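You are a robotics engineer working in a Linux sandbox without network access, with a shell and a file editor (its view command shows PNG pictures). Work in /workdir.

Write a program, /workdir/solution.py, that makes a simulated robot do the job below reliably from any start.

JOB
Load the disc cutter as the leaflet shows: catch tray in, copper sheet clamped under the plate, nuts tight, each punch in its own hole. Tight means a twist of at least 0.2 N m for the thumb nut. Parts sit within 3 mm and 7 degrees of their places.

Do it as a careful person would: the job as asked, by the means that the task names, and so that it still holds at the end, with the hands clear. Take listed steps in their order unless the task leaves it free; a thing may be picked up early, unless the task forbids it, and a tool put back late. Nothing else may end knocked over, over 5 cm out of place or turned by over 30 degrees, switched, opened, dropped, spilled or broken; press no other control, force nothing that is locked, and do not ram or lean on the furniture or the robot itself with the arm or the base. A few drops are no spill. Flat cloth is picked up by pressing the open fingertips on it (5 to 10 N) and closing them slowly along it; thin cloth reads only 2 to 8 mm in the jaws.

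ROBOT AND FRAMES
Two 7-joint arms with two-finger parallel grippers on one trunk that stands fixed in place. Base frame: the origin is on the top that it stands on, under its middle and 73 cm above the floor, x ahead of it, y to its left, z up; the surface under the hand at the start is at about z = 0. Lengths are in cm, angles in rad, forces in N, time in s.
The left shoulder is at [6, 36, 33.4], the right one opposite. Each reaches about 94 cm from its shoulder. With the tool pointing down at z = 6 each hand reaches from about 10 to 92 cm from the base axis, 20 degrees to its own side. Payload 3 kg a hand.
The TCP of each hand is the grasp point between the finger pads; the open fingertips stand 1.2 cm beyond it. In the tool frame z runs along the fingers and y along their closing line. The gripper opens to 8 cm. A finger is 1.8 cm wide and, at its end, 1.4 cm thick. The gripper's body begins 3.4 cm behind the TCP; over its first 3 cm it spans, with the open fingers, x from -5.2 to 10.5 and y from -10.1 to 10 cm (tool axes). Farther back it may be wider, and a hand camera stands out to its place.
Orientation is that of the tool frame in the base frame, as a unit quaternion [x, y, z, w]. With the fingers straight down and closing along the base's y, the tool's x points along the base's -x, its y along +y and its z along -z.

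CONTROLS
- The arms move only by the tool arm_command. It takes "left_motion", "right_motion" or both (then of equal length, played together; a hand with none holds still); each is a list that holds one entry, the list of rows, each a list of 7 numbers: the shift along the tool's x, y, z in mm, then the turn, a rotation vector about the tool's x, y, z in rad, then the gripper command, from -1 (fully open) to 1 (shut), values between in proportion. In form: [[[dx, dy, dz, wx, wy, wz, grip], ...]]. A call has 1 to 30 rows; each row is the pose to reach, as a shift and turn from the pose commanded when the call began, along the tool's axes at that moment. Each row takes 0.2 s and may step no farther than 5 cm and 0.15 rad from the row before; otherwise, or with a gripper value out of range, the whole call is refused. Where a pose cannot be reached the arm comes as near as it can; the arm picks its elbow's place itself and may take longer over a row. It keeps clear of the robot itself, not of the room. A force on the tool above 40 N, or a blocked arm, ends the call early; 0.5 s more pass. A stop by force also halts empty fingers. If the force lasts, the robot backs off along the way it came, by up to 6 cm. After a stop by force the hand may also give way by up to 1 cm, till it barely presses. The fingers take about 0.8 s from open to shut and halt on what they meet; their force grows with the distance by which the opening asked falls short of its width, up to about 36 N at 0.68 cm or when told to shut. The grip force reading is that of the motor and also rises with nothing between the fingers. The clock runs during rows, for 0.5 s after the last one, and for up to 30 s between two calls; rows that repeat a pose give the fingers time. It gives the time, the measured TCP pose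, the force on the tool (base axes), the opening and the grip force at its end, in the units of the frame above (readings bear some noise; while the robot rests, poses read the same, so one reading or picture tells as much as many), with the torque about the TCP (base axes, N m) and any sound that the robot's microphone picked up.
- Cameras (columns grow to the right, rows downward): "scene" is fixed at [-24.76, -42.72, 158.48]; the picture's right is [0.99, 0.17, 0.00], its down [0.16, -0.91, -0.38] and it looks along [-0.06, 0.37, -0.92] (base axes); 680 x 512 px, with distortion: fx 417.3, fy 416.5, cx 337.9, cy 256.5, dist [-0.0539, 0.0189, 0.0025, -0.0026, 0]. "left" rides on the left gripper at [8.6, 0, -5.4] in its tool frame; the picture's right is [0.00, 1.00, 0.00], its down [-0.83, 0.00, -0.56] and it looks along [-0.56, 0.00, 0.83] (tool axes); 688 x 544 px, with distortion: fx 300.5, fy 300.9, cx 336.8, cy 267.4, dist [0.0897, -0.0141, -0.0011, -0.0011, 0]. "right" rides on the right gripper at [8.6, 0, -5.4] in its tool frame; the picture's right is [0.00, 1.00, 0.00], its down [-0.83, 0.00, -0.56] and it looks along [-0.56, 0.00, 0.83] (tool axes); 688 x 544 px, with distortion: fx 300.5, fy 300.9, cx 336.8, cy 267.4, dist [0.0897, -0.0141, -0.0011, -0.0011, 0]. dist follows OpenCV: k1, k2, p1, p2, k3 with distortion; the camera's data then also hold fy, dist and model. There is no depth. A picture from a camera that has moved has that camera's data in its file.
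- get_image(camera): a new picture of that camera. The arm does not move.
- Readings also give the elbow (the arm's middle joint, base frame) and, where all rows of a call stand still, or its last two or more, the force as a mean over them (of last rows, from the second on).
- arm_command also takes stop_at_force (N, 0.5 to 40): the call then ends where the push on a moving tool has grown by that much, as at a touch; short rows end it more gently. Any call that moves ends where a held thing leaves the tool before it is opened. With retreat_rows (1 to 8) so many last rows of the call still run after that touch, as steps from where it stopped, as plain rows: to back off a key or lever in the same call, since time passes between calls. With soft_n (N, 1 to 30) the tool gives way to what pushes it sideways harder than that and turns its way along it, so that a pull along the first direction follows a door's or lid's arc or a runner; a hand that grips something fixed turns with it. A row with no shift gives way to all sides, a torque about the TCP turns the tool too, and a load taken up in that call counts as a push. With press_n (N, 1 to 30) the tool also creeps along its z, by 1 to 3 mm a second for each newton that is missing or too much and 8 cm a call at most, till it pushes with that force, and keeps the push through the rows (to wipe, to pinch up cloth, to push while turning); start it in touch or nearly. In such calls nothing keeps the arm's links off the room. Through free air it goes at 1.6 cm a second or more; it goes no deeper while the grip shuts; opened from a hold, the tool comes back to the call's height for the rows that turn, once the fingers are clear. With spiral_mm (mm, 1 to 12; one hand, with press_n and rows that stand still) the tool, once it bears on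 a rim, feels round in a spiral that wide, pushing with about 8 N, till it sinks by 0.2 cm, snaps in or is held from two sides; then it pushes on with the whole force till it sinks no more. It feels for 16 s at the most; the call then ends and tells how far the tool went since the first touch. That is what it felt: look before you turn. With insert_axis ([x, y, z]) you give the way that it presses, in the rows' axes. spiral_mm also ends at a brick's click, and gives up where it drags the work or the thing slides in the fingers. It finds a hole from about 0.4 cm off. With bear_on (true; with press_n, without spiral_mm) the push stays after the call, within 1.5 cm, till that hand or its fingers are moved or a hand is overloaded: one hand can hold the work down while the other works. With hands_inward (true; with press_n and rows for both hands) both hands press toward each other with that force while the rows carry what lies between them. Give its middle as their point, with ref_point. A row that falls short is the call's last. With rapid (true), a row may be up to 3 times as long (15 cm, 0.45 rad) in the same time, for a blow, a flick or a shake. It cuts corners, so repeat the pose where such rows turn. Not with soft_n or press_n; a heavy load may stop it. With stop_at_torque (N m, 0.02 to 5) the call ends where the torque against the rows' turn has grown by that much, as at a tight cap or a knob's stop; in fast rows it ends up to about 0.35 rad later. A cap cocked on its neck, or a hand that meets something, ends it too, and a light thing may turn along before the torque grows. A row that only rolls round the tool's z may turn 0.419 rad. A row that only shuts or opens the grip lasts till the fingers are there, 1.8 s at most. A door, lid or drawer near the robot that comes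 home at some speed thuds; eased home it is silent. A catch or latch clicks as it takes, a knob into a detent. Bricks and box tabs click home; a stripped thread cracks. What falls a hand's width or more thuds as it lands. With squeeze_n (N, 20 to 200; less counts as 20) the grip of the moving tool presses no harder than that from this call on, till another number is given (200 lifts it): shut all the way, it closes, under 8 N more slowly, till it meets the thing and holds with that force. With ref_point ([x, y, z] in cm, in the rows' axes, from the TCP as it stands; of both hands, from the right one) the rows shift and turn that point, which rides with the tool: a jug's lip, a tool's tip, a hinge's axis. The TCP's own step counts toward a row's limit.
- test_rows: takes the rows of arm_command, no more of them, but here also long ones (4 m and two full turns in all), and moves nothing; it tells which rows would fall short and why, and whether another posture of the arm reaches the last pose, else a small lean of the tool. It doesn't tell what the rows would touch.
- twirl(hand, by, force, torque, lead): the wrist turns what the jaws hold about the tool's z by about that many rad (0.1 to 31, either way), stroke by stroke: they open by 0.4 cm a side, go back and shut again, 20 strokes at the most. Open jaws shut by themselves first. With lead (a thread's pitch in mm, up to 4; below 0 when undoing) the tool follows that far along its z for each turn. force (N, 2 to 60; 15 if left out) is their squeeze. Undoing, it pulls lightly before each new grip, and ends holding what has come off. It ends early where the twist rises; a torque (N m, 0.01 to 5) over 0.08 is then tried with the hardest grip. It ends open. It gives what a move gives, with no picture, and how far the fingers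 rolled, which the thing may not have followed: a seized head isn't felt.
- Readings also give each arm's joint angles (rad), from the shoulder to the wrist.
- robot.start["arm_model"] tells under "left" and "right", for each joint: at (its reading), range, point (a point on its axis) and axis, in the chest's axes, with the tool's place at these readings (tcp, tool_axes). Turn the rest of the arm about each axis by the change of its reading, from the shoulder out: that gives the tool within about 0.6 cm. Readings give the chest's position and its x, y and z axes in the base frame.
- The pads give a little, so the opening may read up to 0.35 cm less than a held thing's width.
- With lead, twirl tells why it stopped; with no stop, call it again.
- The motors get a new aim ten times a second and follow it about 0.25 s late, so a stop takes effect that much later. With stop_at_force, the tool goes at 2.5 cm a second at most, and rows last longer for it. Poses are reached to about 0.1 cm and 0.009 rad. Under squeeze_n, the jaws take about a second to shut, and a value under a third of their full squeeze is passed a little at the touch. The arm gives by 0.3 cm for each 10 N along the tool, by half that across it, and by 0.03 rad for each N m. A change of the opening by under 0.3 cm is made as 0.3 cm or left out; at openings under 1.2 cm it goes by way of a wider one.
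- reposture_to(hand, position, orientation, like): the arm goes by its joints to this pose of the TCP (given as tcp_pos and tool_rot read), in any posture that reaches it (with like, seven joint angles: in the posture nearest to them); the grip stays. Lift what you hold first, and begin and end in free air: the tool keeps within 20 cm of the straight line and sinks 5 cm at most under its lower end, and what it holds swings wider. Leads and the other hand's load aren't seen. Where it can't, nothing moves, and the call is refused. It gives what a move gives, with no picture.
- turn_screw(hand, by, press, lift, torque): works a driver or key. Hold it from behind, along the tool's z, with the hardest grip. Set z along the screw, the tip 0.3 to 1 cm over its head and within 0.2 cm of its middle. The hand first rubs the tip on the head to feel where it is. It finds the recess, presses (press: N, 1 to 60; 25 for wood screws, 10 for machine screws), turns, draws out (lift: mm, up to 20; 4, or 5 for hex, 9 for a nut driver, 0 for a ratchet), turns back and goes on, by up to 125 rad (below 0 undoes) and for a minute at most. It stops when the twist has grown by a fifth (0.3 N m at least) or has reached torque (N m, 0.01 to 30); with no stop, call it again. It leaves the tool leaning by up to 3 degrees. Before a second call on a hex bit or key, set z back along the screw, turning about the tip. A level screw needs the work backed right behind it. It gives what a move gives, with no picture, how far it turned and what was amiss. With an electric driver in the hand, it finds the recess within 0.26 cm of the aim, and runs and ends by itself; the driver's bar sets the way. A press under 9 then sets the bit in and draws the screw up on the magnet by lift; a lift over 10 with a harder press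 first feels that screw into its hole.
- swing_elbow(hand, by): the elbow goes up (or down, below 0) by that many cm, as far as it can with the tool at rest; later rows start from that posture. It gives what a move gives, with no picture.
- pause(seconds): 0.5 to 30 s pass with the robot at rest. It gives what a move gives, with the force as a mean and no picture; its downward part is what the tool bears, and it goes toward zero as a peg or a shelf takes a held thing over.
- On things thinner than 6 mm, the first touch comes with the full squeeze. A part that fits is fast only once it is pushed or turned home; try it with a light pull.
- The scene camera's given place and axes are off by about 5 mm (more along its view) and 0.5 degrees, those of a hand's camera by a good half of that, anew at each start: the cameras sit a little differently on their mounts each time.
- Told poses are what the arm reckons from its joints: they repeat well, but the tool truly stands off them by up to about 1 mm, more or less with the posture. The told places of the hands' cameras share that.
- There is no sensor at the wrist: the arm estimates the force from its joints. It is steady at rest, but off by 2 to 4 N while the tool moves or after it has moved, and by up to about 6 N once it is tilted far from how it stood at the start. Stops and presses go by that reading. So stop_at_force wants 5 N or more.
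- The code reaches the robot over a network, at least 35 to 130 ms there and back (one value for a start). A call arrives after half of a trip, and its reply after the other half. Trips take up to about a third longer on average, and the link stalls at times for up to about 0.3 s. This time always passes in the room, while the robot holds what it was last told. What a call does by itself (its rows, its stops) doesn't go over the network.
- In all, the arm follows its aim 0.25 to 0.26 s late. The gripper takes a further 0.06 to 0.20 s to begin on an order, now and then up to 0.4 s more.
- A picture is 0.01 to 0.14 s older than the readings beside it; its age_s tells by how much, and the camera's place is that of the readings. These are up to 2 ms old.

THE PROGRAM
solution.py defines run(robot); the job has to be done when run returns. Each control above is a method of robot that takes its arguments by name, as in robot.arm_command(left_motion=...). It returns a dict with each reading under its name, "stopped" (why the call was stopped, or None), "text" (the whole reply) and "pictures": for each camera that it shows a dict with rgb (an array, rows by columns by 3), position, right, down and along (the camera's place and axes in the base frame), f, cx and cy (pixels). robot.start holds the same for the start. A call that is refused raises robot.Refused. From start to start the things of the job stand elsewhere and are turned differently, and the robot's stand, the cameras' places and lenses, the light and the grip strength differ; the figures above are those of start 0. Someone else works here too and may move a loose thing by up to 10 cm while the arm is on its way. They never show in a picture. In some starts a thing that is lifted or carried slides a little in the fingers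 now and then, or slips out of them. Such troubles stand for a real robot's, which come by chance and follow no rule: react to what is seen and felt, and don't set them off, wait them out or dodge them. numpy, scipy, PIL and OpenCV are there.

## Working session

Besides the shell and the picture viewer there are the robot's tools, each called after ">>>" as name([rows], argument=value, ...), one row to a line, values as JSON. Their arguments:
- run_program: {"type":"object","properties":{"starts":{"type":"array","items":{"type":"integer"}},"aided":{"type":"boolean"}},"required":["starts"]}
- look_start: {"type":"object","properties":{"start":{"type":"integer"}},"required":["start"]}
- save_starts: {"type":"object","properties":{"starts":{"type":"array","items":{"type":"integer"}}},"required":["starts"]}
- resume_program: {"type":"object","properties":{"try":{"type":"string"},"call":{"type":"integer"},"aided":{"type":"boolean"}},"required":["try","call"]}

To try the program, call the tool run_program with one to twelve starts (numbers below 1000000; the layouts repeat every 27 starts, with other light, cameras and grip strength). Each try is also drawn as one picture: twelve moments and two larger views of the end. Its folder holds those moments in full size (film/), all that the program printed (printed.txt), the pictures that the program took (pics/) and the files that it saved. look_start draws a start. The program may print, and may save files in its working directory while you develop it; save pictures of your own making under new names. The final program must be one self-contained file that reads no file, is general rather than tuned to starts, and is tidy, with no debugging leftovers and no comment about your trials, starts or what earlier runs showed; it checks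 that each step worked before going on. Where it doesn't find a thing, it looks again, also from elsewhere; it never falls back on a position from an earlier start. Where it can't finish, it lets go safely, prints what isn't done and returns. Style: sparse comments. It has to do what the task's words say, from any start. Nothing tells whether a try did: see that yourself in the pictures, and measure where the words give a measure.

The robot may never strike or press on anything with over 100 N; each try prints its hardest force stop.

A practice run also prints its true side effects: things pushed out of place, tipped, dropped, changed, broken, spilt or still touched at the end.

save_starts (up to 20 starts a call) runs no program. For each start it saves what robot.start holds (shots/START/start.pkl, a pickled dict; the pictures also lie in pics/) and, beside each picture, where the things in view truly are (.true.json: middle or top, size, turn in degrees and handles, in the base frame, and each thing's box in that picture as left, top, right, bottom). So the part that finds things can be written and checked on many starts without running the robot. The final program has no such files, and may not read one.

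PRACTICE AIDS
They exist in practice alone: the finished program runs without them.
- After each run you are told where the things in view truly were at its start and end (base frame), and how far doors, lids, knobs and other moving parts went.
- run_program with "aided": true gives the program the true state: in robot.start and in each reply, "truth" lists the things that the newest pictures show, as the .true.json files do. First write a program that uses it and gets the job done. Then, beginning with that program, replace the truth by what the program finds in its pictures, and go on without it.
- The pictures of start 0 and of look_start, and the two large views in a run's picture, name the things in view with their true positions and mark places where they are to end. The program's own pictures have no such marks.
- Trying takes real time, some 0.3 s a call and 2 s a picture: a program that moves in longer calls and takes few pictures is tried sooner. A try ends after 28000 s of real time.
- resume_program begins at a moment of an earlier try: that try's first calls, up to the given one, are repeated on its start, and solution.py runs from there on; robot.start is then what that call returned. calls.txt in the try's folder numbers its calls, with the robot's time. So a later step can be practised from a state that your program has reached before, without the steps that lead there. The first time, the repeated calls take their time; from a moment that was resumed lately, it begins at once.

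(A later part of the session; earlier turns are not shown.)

```bash
cd /workdir && ls && wc -l src/*.py && cat src/a_head.py src/b_arm.py
```

```text
build.sh
c3.pkl
dev.py
e1.py
e2.py
e3.py
e4.py
e5.py
e6.py
e7.py
ehead.py
g1.py
g2.py
g3.py
g4.py
g5.py
k1.py
k2.py
lib.py
o1.txt
o2.txt
pics
runs
s1.py
shots
show.py
solution.py
src
start0
summ.py
summ2.py
t.py
tf.sh
tfind.py
v.png
xlib.py
  156 src/a_head.py
   89 src/b_arm.py
   96 src/c_view.py
  180 src/d_fit.py
  293 src/e_find.py
   93 src/f_drive.py
  131 src/g_plan.py
 1038 total
"""Loads a disc cutter: catch tray, copper sheet, guide plate, two thumb nuts and six punches.

Lengths are in cm. Every part is found with the hand cameras, and each grasp is chosen with a
model of the arms and of what stands on the bench.
"""
import math

import cv2
import numpy as np
from scipy import ndimage
from scipy.optimize import linear_sum_assignment
from scipy.spatial.transform import Rotation

HANDS = ('left', 'right')
X, Y, Z = np.eye(3)

# The cutter's frame: origin on the bench under the base, x toward the back stop, y toward the small holes.
BOARD_TOP, SLOT_FLOOR, DIE_TOP, STUD_TOP = 0.9, 1.2, 5.1, 8.0
SHEET_TOP, PLATE_TOP = 5.2, 6.4
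STUD_Y = 8.6
HOLE_Y = {1.0: 5.9, 1.2: 4.1, 1.4: 2.1, 1.6: -0.1, 1.9: -2.55, 2.2: -5.3}
PUNCH_LENGTH, NUT_RADIUS, NUT_HEIGHT = 5.2, 1.3, 1.5
TAB_X = -4.75
FINGERTIP = 1.2


class Trouble(Exception):
    """A step did not come off; the caller may look again and retry."""


# ---------------------------------------------------------------- geometry

def turn(axis, degrees):
    return cv2.Rodrigues(np.asarray(axis, float) * math.radians(degrees))[0]


def unit(v):
    return np.asarray(v, float) / np.maximum(np.linalg.norm(v, axis=-1, keepdims=True), 1e-9)


def ramp(value, zero, one):
    return np.clip((value - zero) / (one - zero), 0, 1)


def pose(position=(0, 0, 0), axes=None):
    T = np.eye(4)
    T[:3, 3] = position
    if axes is not None:
        T[:3, :3] = axes
    return T


def twisted(x):
    """The pose for a shift and a rotation vector."""
    return pose(x[:3], cv2.Rodrigues(np.array(x[3:6], float))[0])


def apply(T, points):
    return np.asarray(points, float) @ T[:3, :3].T + T[:3, 3]


def inverse(T):
    return pose(-T[:3, :3].T @ T[:3, 3], T[:3, :3].T)


def moved(T, shift):
    return pose(T[:3, 3] + shift, T[:3, :3])


def rotvec(R):
    return Rotation.from_matrix(R).as_rotvec()


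def heading(T):
    return math.degrees(math.atan2(T[1, 0], T[0, 0]))


def tilt_of(T):
    return math.degrees(math.acos(np.clip(T[2, 2], -1, 1)))


def upright(T):
    return pose(T[:3, 3], turn(Z, heading(T)))


def swing_onto(a, b):
    """The shortest turn that takes direction a to direction b."""
    hinge = np.cross(unit(a), unit(b))
    return turn(unit(hinge) if hinge.any() else X, math.degrees(math.acos(np.clip(unit(a) @ unit(b), -1, 1))))


def tool_axes(yaw, lean=0.0):
    """Fingers down with the camera facing along yaw; a positive lean lifts the camera's side."""
    return turn(Z, yaw) @ turn(Y, lean) @ np.diag([-1.0, 1.0, -1.0])


def box_surface(low, high, step):
    ticks = [np.linspace(a, b, max(2, math.ceil((b - a) / step) + 1)) for a, b in zip(low, high)]
    grid = np.stack(np.meshgrid(*ticks, indexing='ij'), -1).reshape(-1, 3)
    return grid[(np.isclose(grid, low) | np.isclose(grid, high)).any(1)]


class Solid:
    """A box, or a cylinder along z, given by its bounds in a frame."""

    def __init__(self, T, low, high, round_=False):
        low, high = np.array(low, float), np.array(high, float)
        self.T, self.half, self.round = T @ pose((low + high) / 2), (high - low) / 2, round_

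    def placed(self, T):
        return Solid(T @ self.T, -self.half, self.half, self.round)

    def distance(self, points):
        local = np.abs((points - self.T[:3, 3]) @ self.T[:3, :3])
        if self.round:
            d = np.stack([np.hypot(local[..., 0], local[..., 1]) - self.half[0], local[..., 2] - self.half[2]], -1)
        else:
            d = local - self.half
        return np.linalg.norm(np.maximum(d, 0), axis=-1) + np.minimum(d.max(-1), 0)

    def surface(self, step=0.7):
        points = box_surface(-self.half, self.half, step)
        if self.round:
            radius = np.maximum(np.hypot(points[:, 0], points[:, 1]), self.half[0])
            points[:, :2] *= (self.half[0] / radius)[:, None]
        return apply(self.T, points)


def rod(T, radius, z0, z1):
    return Solid(T, (-radius, -radius, z0), (radius, radius, z1), True)


def hidden(points, eye, solids):
    """Which of the points (n, 3) the solids hide from the eye."""
    if not len(solids):
        return np.zeros(len(points), bool)
    frames = np.array([solid.T for solid in solids])
    half = np.array([solid.half * ([0.92, 0.92, 1] if solid.round else 1) for solid in solids])[:, None] - 0.03
    start = (points - frames[:, None, :3, 3]) @ frames[:, :3, :3]
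    way = (eye - points) @ frames[:, :3, :3] + 1e-9
    enter, leave = (-np.sign(way) * half - start) / way, (np.sign(way) * half - start) / way
    near = np.maximum(np.maximum(enter[..., 0], enter[..., 1]), enter[..., 2])
    far = np.minimum(np.minimum(leave[..., 0], leave[..., 1]), leave[..., 2])
    return ((near < far) & (far > 0) & (near < 1)).any(0)


def gap(points, solids, radii=0.0):
    """Least distance from each set of points (..., n, 3), taken as spheres, to the solids."""
    least = np.full(points.shape[:-2], 20.0)
    flat = points.reshape(-1, 3)
    middle, spread = (flat.min(0) + flat.max(0)) / 2, np.linalg.norm(np.ptp(flat, axis=0)) / 2
    for solid in solids:
        if solid.distance(middle) - spread - np.max(radii) < 6:
            least = np.minimum(least, (solid.distance(points) - radii).min(-1))
    return least


# ---------------------------------------------------------------- the arms

HAND_BODY = np.concatenate([box_surface(*bounds) for bounds in (
    ((-2.1, -10.2, -5.0), (2.1, 10.2, -3.4), 0.9),
    ((-3.2, -10.4, -12.5), (3.2, 10.4, -6.0), 1.7),
    ((-5.3, -1.9, -8.5), (-2.0, 1.9, -4.2), 1.1),
    ((6.9, -2.0, -9.5), (11.3, 2.0, -4.2), 1.1),
    ((3.2, -1.2, -12.0), (9.0, 1.2, -8.0), 2.0))])
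FINGER = np.concatenate([box_surface(*bounds) for bounds in (
    ((-0.9, 0.0, -0.7), (0.9, 1.45, FINGERTIP), 0.5),
    ((-1.0, 0.3, -2.0), (1.0, 2.1, -0.7), 0.7),
    ((-1.1, 0.3, -3.4), (1.1, 2.7, -2.0), 0.8))])


def finger_points(width):
    one = FINGER + Y * width / 2
    return np.concatenate([one, one * [1, -1, 1]])


def hand_points(width):
    return np.concatenate([HAND_BODY, finger_points(width)])


class Chain:
    """Kinematics of one arm, for many postures at once."""

    RADII = np.array([6.5, 6.3, 6.3, 6.0, 5.5, 5.0, 5.0, 5.3, 5.3, 5.0, 4.8])

    def __init__(self, model, chest):
        self.at = np.array(model['at'])
        self.low, self.high = np.array(model['range']).T
        self.point = apply(chest, model['point'])
        self.axis = np.array([chest[:3, :3] @ unit(a) for a in model['axis']])
        self.tool = chest @ pose(model['tcp'], Rotation.from_matrix(np.array(model['tool_axes']).T).as_matrix())
        self.shoulder = self.point[0]

    def forward(self, q):
        """Tool poses, and a point on and the direction of each joint's axis."""
        T = np.tile(np.eye(4), (len(q), 1, 1))
        points, axes = [], []
        for i, (point, axis) in enumerate(zip(self.point, self.axis)):
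            points.append(T[:, :3, :3] @ point + T[:, :3, 3])
            axes.append(T[:, :3, :3] @ axis)
            step = np.tile(np.eye(4), (len(q), 1, 1))
            step[:, :3, :3] = Rotation.from_rotvec(np.outer(q[:, i] - self.at[i], axis)).as_matrix()
            step[:, :3, 3] = point - step[:, :3, :3] @ point
            T = T @ step
        return T @ self.tool, np.stack(points, 1), np.stack(axes, 1)

    def solve(self, goals, q, hold_elbow=False, rounds=14):
        """Postures for the goals from first guesses q, and the room left to the joints' ends (< 0: no way)."""
        q = np.array(q, float)
        middle = (self.low[6] + self.high[6]) / 2
        for _ in range(rounds):
            T, points, axes = self.forward(q)
            error = np.c_[(goals[:, :3, 3] - T[:, :3, 3]) / 30, rotvec(goals[:, :3, :3] @ T[:, :3, :3].swapaxes(1, 2))]
            J = np.concatenate([np.cross(axes, T[:, None, :3, 3] - points) / 30, axes], 2)
            if hold_elbow:
                J[:, 2] = 0
            step = (J @ np.linalg.solve(J.swapaxes(1, 2) @ J + 1e-3 * np.eye(6), error[..., None]))[..., 0]
            q += step / np.maximum(np.abs(step).max(1, keepdims=True) / 0.5, 1)
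            if hold_elbow:
                q[:, 6] = (q[:, 6] - middle + np.pi) % (2 * np.pi) - np.pi + middle
        room = np.minimum(q - self.low, self.high - q) * [1, 1, 1, 2, 1, 1, 1]
        return q, np.where(np.linalg.norm(error, axis=1) < 0.003, room.min(1), -1)

    def guess(self, goals, twist):
        """Elbow-up postures facing the goals, with the upper arm's joint set to twist."""
        reach = goals[:, :3, 3] - 20 * goals[:, :3, 2] - self.shoulder
        facing = np.arctan2(reach[:, 1], reach[:, 0]) * np.sign(self.axis[0, 2])
        q = np.tile([0, 0.05, 0, 2.4, 0, 0.7, 0], (len(goals), 1))
        q[:, 2] = twist
        q[:, 0] = facing - q[:, 2]
        T, _, axes = self.forward(q)
        a, b = T[:, :3, 1], goals[:, :3, 1]
        q[:, 6] = np.arctan2((np.cross(a, b) * axes[:, 6]).sum(1), (a * b).sum(1))
        return q

    def spheres(self, q):
        """Tool poses, and the centres of spheres that cover the links from the upper arm to the flange."""
        _, p, a = found = self.forward(q)
        back = -found[0][:, :3, 2]
        fore = p[:, 4] - p[:, 3]
        return found[0], np.stack([
            (p[:, 1] + 2 * p[:, 2]) / 3, p[:, 3] + 6.5 * a[:, 3], p[:, 3] - 6.5 * a[:, 3], p[:, 3] + 0.35 * fore,
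            p[:, 3] + 0.65 * fore, p[:, 4] + 7 * a[:, 5], p[:, 4] - 7 * a[:, 5], p[:, 4], p[:, 6] + 14 * back,
            p[:, 6] + 7 * back, p[:, 6] + 2 * back], 1)
```

```bash
cd /workdir && cat src/c_view.py src/d_fit.py
```

```text
# ---------------------------------------------------------------- pictures

class Lens:
    """What is learnt about a hand camera: the correction to its mount, and how the bare bench looks in it."""

    def __init__(self):
        self.mount, self.white = np.zeros(6), None


class View:
    """One picture of a hand camera."""

    def __init__(self, picture, lens, tool, width):
        axes = np.array([picture['right'], picture['down'], picture['along']], float).T
        self.told = pose(picture['position'], Rotation.from_matrix(axes).as_matrix())
        self.lens, self.tool, self.width, self.tints = lens, tool, width, {}
        self.focal = np.array([picture['f'], picture.get('fy', picture['f'])], float)
        self.centre = np.array([picture['cx'], picture['cy']], float)
        self.dist = np.array(picture.get('dist', np.zeros(5)), float)
        self.rgb = np.asarray(picture['rgb'], np.uint8)
        self.free = np.zeros(self.rgb.shape[:2], np.uint8)
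        self.free[4:int(self.centre[1] + 0.78 * self.focal[1]), 4:-4] = 1
        for side in (1, -1):
            finger = (FINGER + Y * width / 2) * [1, side, 1]
            for part in (finger[:, 2] >= -0.7, finger[:, 2] <= -0.7):
                hull = cv2.convexHull(self.project(apply(tool, finger[part])).round().astype(np.int32))
                cv2.fillConvexPoly(self.free, hull, 0)
                cv2.polylines(self.free, [hull], True, 0, 8 if lens.mount.any() else 20)
        smooth = cv2.GaussianBlur(self.rgb.astype(np.float32), (0, 0), 0.7)
        if lens.white is None:
            bench = self.project(np.stack(np.meshgrid(np.arange(8, 45), np.arange(-45, 45), 0), -1).reshape(-1, 3))
            colours = sample(smooth, bench[self.shows(bench)])
            lens.white = np.median(colours[colours.sum(1) > np.percentile(colours.sum(1), 55)], 0)
        self.balanced = (smooth + 4) / (lens.white + 4)
        patch = cv2.blur(self.balanced[10:300], (1, 3))
        self.noise = np.median(np.linalg.norm(np.gradient(patch, axis=1), axis=2) / np.sqrt(patch.mean(2) + 0.05))

    def shows(self, pixels):
        return sample(self.free, pixels, cv2.INTER_NEAREST) > 0

    def tint(self, name):
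        """How much each pixel looks like the named material, from 0 to 1."""
        if name not in self.tints:
            tone = np.log(cv2.GaussianBlur(self.balanced, (0, 0), 0.7))
            light, red, blue = tone.sum(2) / 3, tone[..., 0] - tone[..., 1], tone[..., 2] - tone[..., 1]
            if name == 'green':
                value = ramp(red, -0.1, -0.2) * ramp(blue, 0.15, 0.05)
            elif name == 'blue':
                value = ramp(red, -0.08, -0.16) * ramp(blue, 0.12, 0.22)
            elif name == 'red':
                value = ramp(red + blue, 0.25, 0.5) * ramp(red, 0.25, 0.4)
            elif name == 'copper':
                value = ramp(red, 0.2, 0.33) * ramp(red + blue, 0.4, 0.25)
                value = np.maximum(value, ramp(light, 0.22, 0.36))
            elif name == 'brass':
                value = ramp(blue, -0.16, -0.32) * ramp(red, 0.36, 0.26)
            else:
                size = int(np.clip(3.2 * self.focal[0] / (self.eye[2] - 3), 25, 110))
                around = cv2.morphologyEx(tone[..., 1], cv2.MORPH_CLOSE, np.ones((size, size), np.uint8))
                on_board = ramp(cv2.blur(self.tint('green'), (size, size)), 0.2, 0.4)
                on_board *= ramp(np.abs(red + 0.02), 0.22, 0.12) * ramp(np.abs(blue - 0.05), 0.24, 0.14)
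                elsewhere = ramp(around - tone[..., 1], 0.3, 0.7) * ramp(np.abs(red - 0.08), 0.32, 0.22) * ramp(blue, 0.3, 0.2)
                value = np.maximum(on_board, elsewhere) * ramp(light, -0.3, -0.65)
            self.tints[name] = value.astype(np.float32)
        return self.tints[name]

    def camera(self, mount=None):
        mount = self.lens.mount if mount is None else mount
        return self.told @ twisted(mount)

    @property
    def eye(self):
        return self.camera()[:3, 3]

    def project(self, points, mount=None):
        """Pixels of points; those behind or far beside the camera land outside the picture."""
        camera = self.camera(mount)
        x, y, z = np.tensordot(camera[:3, :3].T, points - camera[:3, 3], (1, -1))
        depth = np.maximum(z, np.sqrt(x * x + y * y) / 2 + 1e-6)
        x, y = x / depth, y / depth
        k1, k2, p1, p2, k3 = self.dist
        r = x * x + y * y
        scale = 1 + r * (k1 + r * (k2 + r * k3))
        return np.stack([(x * scale + 2 * p1 * x * y + p2 * (r + 2 * x * x)) * self.focal[0] + self.centre[0],
                         (y * scale + p1 * (r + 2 * y * y) + 2 * p2 * x * y) * self.focal[1] + self.centre[1]], -1)


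def sample(image, pixels, mode=cv2.INTER_LINEAR):
    """Values of an image at an array of pixels; zero outside."""
    flat = np.asarray(pixels, np.float32).reshape(-1, 2)
    padded = np.zeros((len(flat) // 128 + 1, 128, 2), np.float32)
    padded.reshape(-1, 2)[:len(flat)] = flat
    values = cv2.remap(image, padded, None, mode).reshape((-1,) + image.shape[2:])
    return values[:len(flat)].reshape(np.shape(pixels)[:-1] + image.shape[2:])



# ---------------------------------------------------------------- fitting shapes to pictures

def strokes(corners, step=0.3):
    """Samples along a closed line, each as a point and a second one just beyond it."""
    closed = np.concatenate([corners, corners[:1]])
    run = np.r_[0, np.cumsum(np.linalg.norm(np.diff(closed, axis=0), axis=1))]
    at = np.linspace(0, run[-1], max(14, round(run[-1] / step)), endpoint=False)[:, None] + [0.05, 0.06]
    return np.stack([np.interp(at, run, coordinate) for coordinate in closed.T], -1)


def circle(radius, z, y=0.0):
    angles = np.linspace(0, 2 * np.pi, 32, endpoint=False)
    return np.c_[radius * np.cos(angles), y + radius * np.sin(angles), np.full(32, z)]


def rectangle(x0, x1, y0, y1, z):
    return np.array([(x0, y0, z), (x1, y0, z), (x1, y1, z), (x0, y1, z)], float)


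class Shape:
    """A thing's solids, the convex bodies whose outline shows in its tint, and the edges marked on it."""

    def __init__(self, blocks, bodies=(), marks=(), tint=None, step=0.3):
        self.blocks, self.tint = blocks, tint
        self.bodies = [np.concatenate(body) for body in bodies]
        self.marks = np.concatenate([strokes(mark, step) for mark in marks] + [np.zeros((0, 2, 3))])
        self.points = np.concatenate([block.surface() for block in blocks])
        self.middle = (self.points.min(0) + self.points.max(0)) / 2

    def solids(self, T):
        return [block.placed(T) for block in self.blocks]

    def outline(self, T, view):
        camera = inverse(view.camera()) @ T

        def flat(points):
            local = apply(camera, points)
            return (view.focal * local[:, :2] / np.maximum(local[:, 2:], 0.5)).astype(np.float32)

        rims = [body[cv2.convexHull(flat(body), returnPoints=False)[:, 0]] for body in self.bodies]
        found = [np.zeros((0, 2, 3))]
        for rim in rims:
            edges = strokes(rim, 0.25)
            for other in (flat(other) for other in rims if other is not rim):
                edges = edges[[cv2.pointPolygonTest(other, p, True) < -1 for p in flat(edges[:, 0]).tolist()]]
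            found.append(edges)
        return np.concatenate(found)

    def edges(self, T, view, others=()):
        """The samples of its edges that the view shows, in its own frame, and which lie on the outline."""
        outline = self.outline(T, view)
        edges = np.concatenate([outline, self.marks])
        outer = np.arange(len(edges)) < len(outline)
        points = apply(T, edges[:, 0])
        seen = view.shows(view.project(points))
        raised = points + 0.1 * np.sign(edges[:, 0, 2:] - 0.5) * T[:3, 2]
        seen[~outer] &= ~hidden(raised[~outer], view.eye, self.solids(T))
        seen &= ~hidden(points, view.eye, others)
        return edges[seen], outer[seen]


def nearest_edges(view, edges, outer, tint, reach):
    """For each sample: the best edge within reach across it, the normal, its offset in pixels and its weight."""
    pixels = view.project(edges)
    along = unit(pixels[:, 1] - pixels[:, 0])
    normal = along[:, ::-1] * [1, -1]
    step = 0.5 if reach < 9 else 1.0
    offsets = np.arange(-reach - 2, reach + 2.01, step)
    line = pixels[:, :1] + offsets[:, None] * normal[:, None]
    profile = sum(sample(view.balanced, line + k * along[:, None]) for k in (-1, 0, 1)) / 3
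    change = np.linalg.norm(np.gradient(profile, step, axis=1), axis=2) / np.sqrt(profile.mean(2) + 0.05)
    fitting = view.shows(line).astype(float)
    if tint:
        inside = sample(view.tint(tint), line - 2.5 * normal[:, None])
        outside = sample(view.tint(tint), line + 2.5 * normal[:, None])
        fitting *= np.where(outer[:, None], 0.3 + 0.7 * ramp(inside - outside, -0.1, 0.4), 1)
    peak = (change >= np.roll(change, 1, 1)) & (change >= np.roll(change, -1, 1)) & (np.abs(offsets) <= reach)
    merit = peak * fitting * np.sqrt(change) * (1 - 0.5 * (offsets / reach) ** 2)
    best = np.clip(merit.argmax(1), 1, len(offsets) - 2)
    rows = np.arange(len(best))
    a, b, c = (change[rows, best + k] for k in (-1, 0, 1))
    offset = offsets[best] + step * np.clip(0.5 * (a - c) / np.minimum(a - 2 * b + c, -1e-6), -0.5, 0.5)
    weight = (peak * fitting)[rows, best] * ramp(b, 2 * view.noise, 5 * view.noise + 0.01)
    return pixels[:, 0] + offset[:, None] * normal, normal, offset, weight


def agreement(shape, T, views, others=()):
    """The share of the shape's visible edges that the pictures bear out, and how many samples are visible."""
    total, count = 0.0, 0
    for view in views:
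        edges, outer = shape.edges(T, view, others)
        if len(edges) > 3:
            _, _, offset, weight = nearest_edges(view, apply(T, edges), outer, shape.tint, 2)
            total, count = total + (weight * np.exp(-(offset / 1.3) ** 2)).sum(), count + len(edges)
    return total / max(count, 1), count


def fit(shape, T, views, spread, reaches=(6, 3, 2), others=(), frame=None, lens=None):
    """The pose near T whose edges match the views.

    spread gives the likely shift (cm) and turn (degrees) along the frame's axes, by default upright ones at the
    shape's middle. With a lens, the mount of its camera is corrected as well.
    """
    frame = pose(apply(T, shape.middle)) if frame is None else frame
    sigma = np.r_[spread[:3], np.radians(spread[3:]), [0.3] * 3 + [0.006] * 3 if lens else []]
    x = np.r_[np.zeros(6), lens.mount if lens else []]
    local = inverse(frame) @ T

    def posed(x):
        return frame @ twisted(x) @ local

    for reach in reaches:
        found = []
        for view in views:
            edges, outer = shape.edges(posed(x), view, others)
            if len(edges) > 3:
                found.append((view, edges[:, 0], *nearest_edges(view, apply(posed(x), edges), outer, shape.tint, reach)))
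        if not found:
            break

        def misses(x):
            at, mount = posed(x), x[6:] if lens else None
            return np.concatenate([((view.project(apply(at, points), mount) - pixels) * normal).sum(1)
                                   for view, points, pixels, normal, _, _ in found])

        trust, miss = np.concatenate([f[-1] for f in found]), misses(x)
        slope = np.stack([(misses(x + 1e-3 * step) - miss) / 1e-3 for step in np.diag(sigma)], 1)
        change = np.zeros(len(x))
        for scale in np.linspace(reach, max(0.5, reach / 4), 6):
            weight = trust / (1 + ((miss + slope @ change) / scale) ** 2) / (4 * scale ** 2)
            change = -np.linalg.solve(slope.T * weight @ slope + np.eye(len(x)), slope.T * weight @ miss + x / sigma)
        x = x + change * sigma
        if lens:
            lens.mount = x[6:]
    return posed(x)


def hole_marks(z):
    return [circle(size / 2 + 0.015, z, y) for size, y in HOLE_Y.items()]


def block(x0, x1, y0, y1, z0, z1):
    return Solid(pose(), (x0, y0, z0), (x1, y1, z1))


def cuboid(x0, x1, y0, y1, z0, z1, bevel=0.0):
    layers = [(z0, 1, 1), (z1, 1, 1), (z0 + bevel, 1, 0), (z0 + bevel, 0, 1), (z1 - bevel, 1, 0), (z1 - bevel, 0, 1)]
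    return [rectangle(x0 + a * bevel, x1 - a * bevel, y0 + b * bevel, y1 - b * bevel, z)
            for z, a, b in layers[:6 if bevel else 2]]


def punch_shape(size):
    r = size / 2
    body = [circle(r - 0.01, 0), circle(r - 0.01, PUNCH_LENGTH - 0.35), circle(r - 0.15, PUNCH_LENGTH)]
    return Shape([rod(pose(), r, 0, PUNCH_LENGTH)], [body], tint='black')


CUTTER = Shape(
    [block(-2.2, 2.2, -10, 10, 3.2, DIE_TOP), block(3.4, 4, -7, 7, BOARD_TOP, 3.2),
     block(-4, 4, 7, 10.4, BOARD_TOP, 3.2), block(-4, 4, -10.4, -7, BOARD_TOP, 3.2),
     rod(pose(STUD_Y * Y), 0.4, DIE_TOP, STUD_TOP), rod(pose(-STUD_Y * Y), 0.4, DIE_TOP, STUD_TOP)],
    marks=[rectangle(-2.2, 2.2, -10, 10, DIE_TOP), rectangle(-4, 4, -10.4, 10.4, 3.2), *hole_marks(DIE_TOP)])
BOARD = Shape([block(-10, 14, -28, 28, 0, BOARD_TOP)], [[rectangle(-10, 14, -28, 28, BOARD_TOP)]], tint='green')
RACKS = [block(8.2, 11.85, 13.2, 26.9, 0, 2.3), block(8.2, 11.85, -26.9, -13.2, 0, 2.3)]
BATTENS = [block(7.9, 13.1, y - 0.4, y + 0.4, 0, 1.7) for y in (-6.9, 6.9)]
BATTENS += [block(-6.2, -3.0, y - 0.4, y + 0.4, 0, 2.1) for y in (15, 25)]
CARD = pose((0, 0, 0.5), turn(Y, 30))
LEAFLET = Shape([Solid(CARD, (0, -21, 0), (14, 21, 30))], step=0.6,
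                marks=[apply(CARD, rectangle(0, 30, -21, 21, 0)[:, ::-1])])
TRAY = Shape([block(-3.3, 3.3, -6.6, 6.6, 0, 1.6), block(-6, -3.3, -0.8, 0.8, 0, 1.8)],
             [cuboid(-3.3, 3.3, -6.6, 6.6, 0, 1.6, 0.12), cuboid(-6, -3, -0.8, 0.8, 0, 1.8, 0.12)], tint='red')
SHEET = Shape([block(-2.7, 2.7, -7.5, 7.5, 0, 0.1)], [cuboid(-2.7, 2.7, -7.5, 7.5, 0, 0.1)], tint='copper')
PLATE = Shape([block(-2.1, 2.1, -10, 10, 0, 1.2)], [cuboid(-2.1, 2.1, -10, 10, 0, 1.2)],
              [rectangle(-2.1, 2.1, -10, 10, 1.2), *hole_marks(1.1), circle(0.42, 1.1, STUD_Y), circle(0.42, 1.1, -STUD_Y)])
NUT = Shape([rod(pose(), 1.3, 0.4, 1.5), rod(pose(), 0.73, 0, 0.4)],
            [[circle(1.22, 0.42), circle(1.3, 0.5), circle(1.3, 1.44), circle(1.24, 1.5)], [circle(0.73, 0), circle(0.73, 0.5)]],
            [circle(0.43, 1.5), circle(0.43, 0), circle(0.73, 0)], 'brass', 0.2)
PUNCHES = {size: punch_shape(size) for size in HOLE_Y}
```

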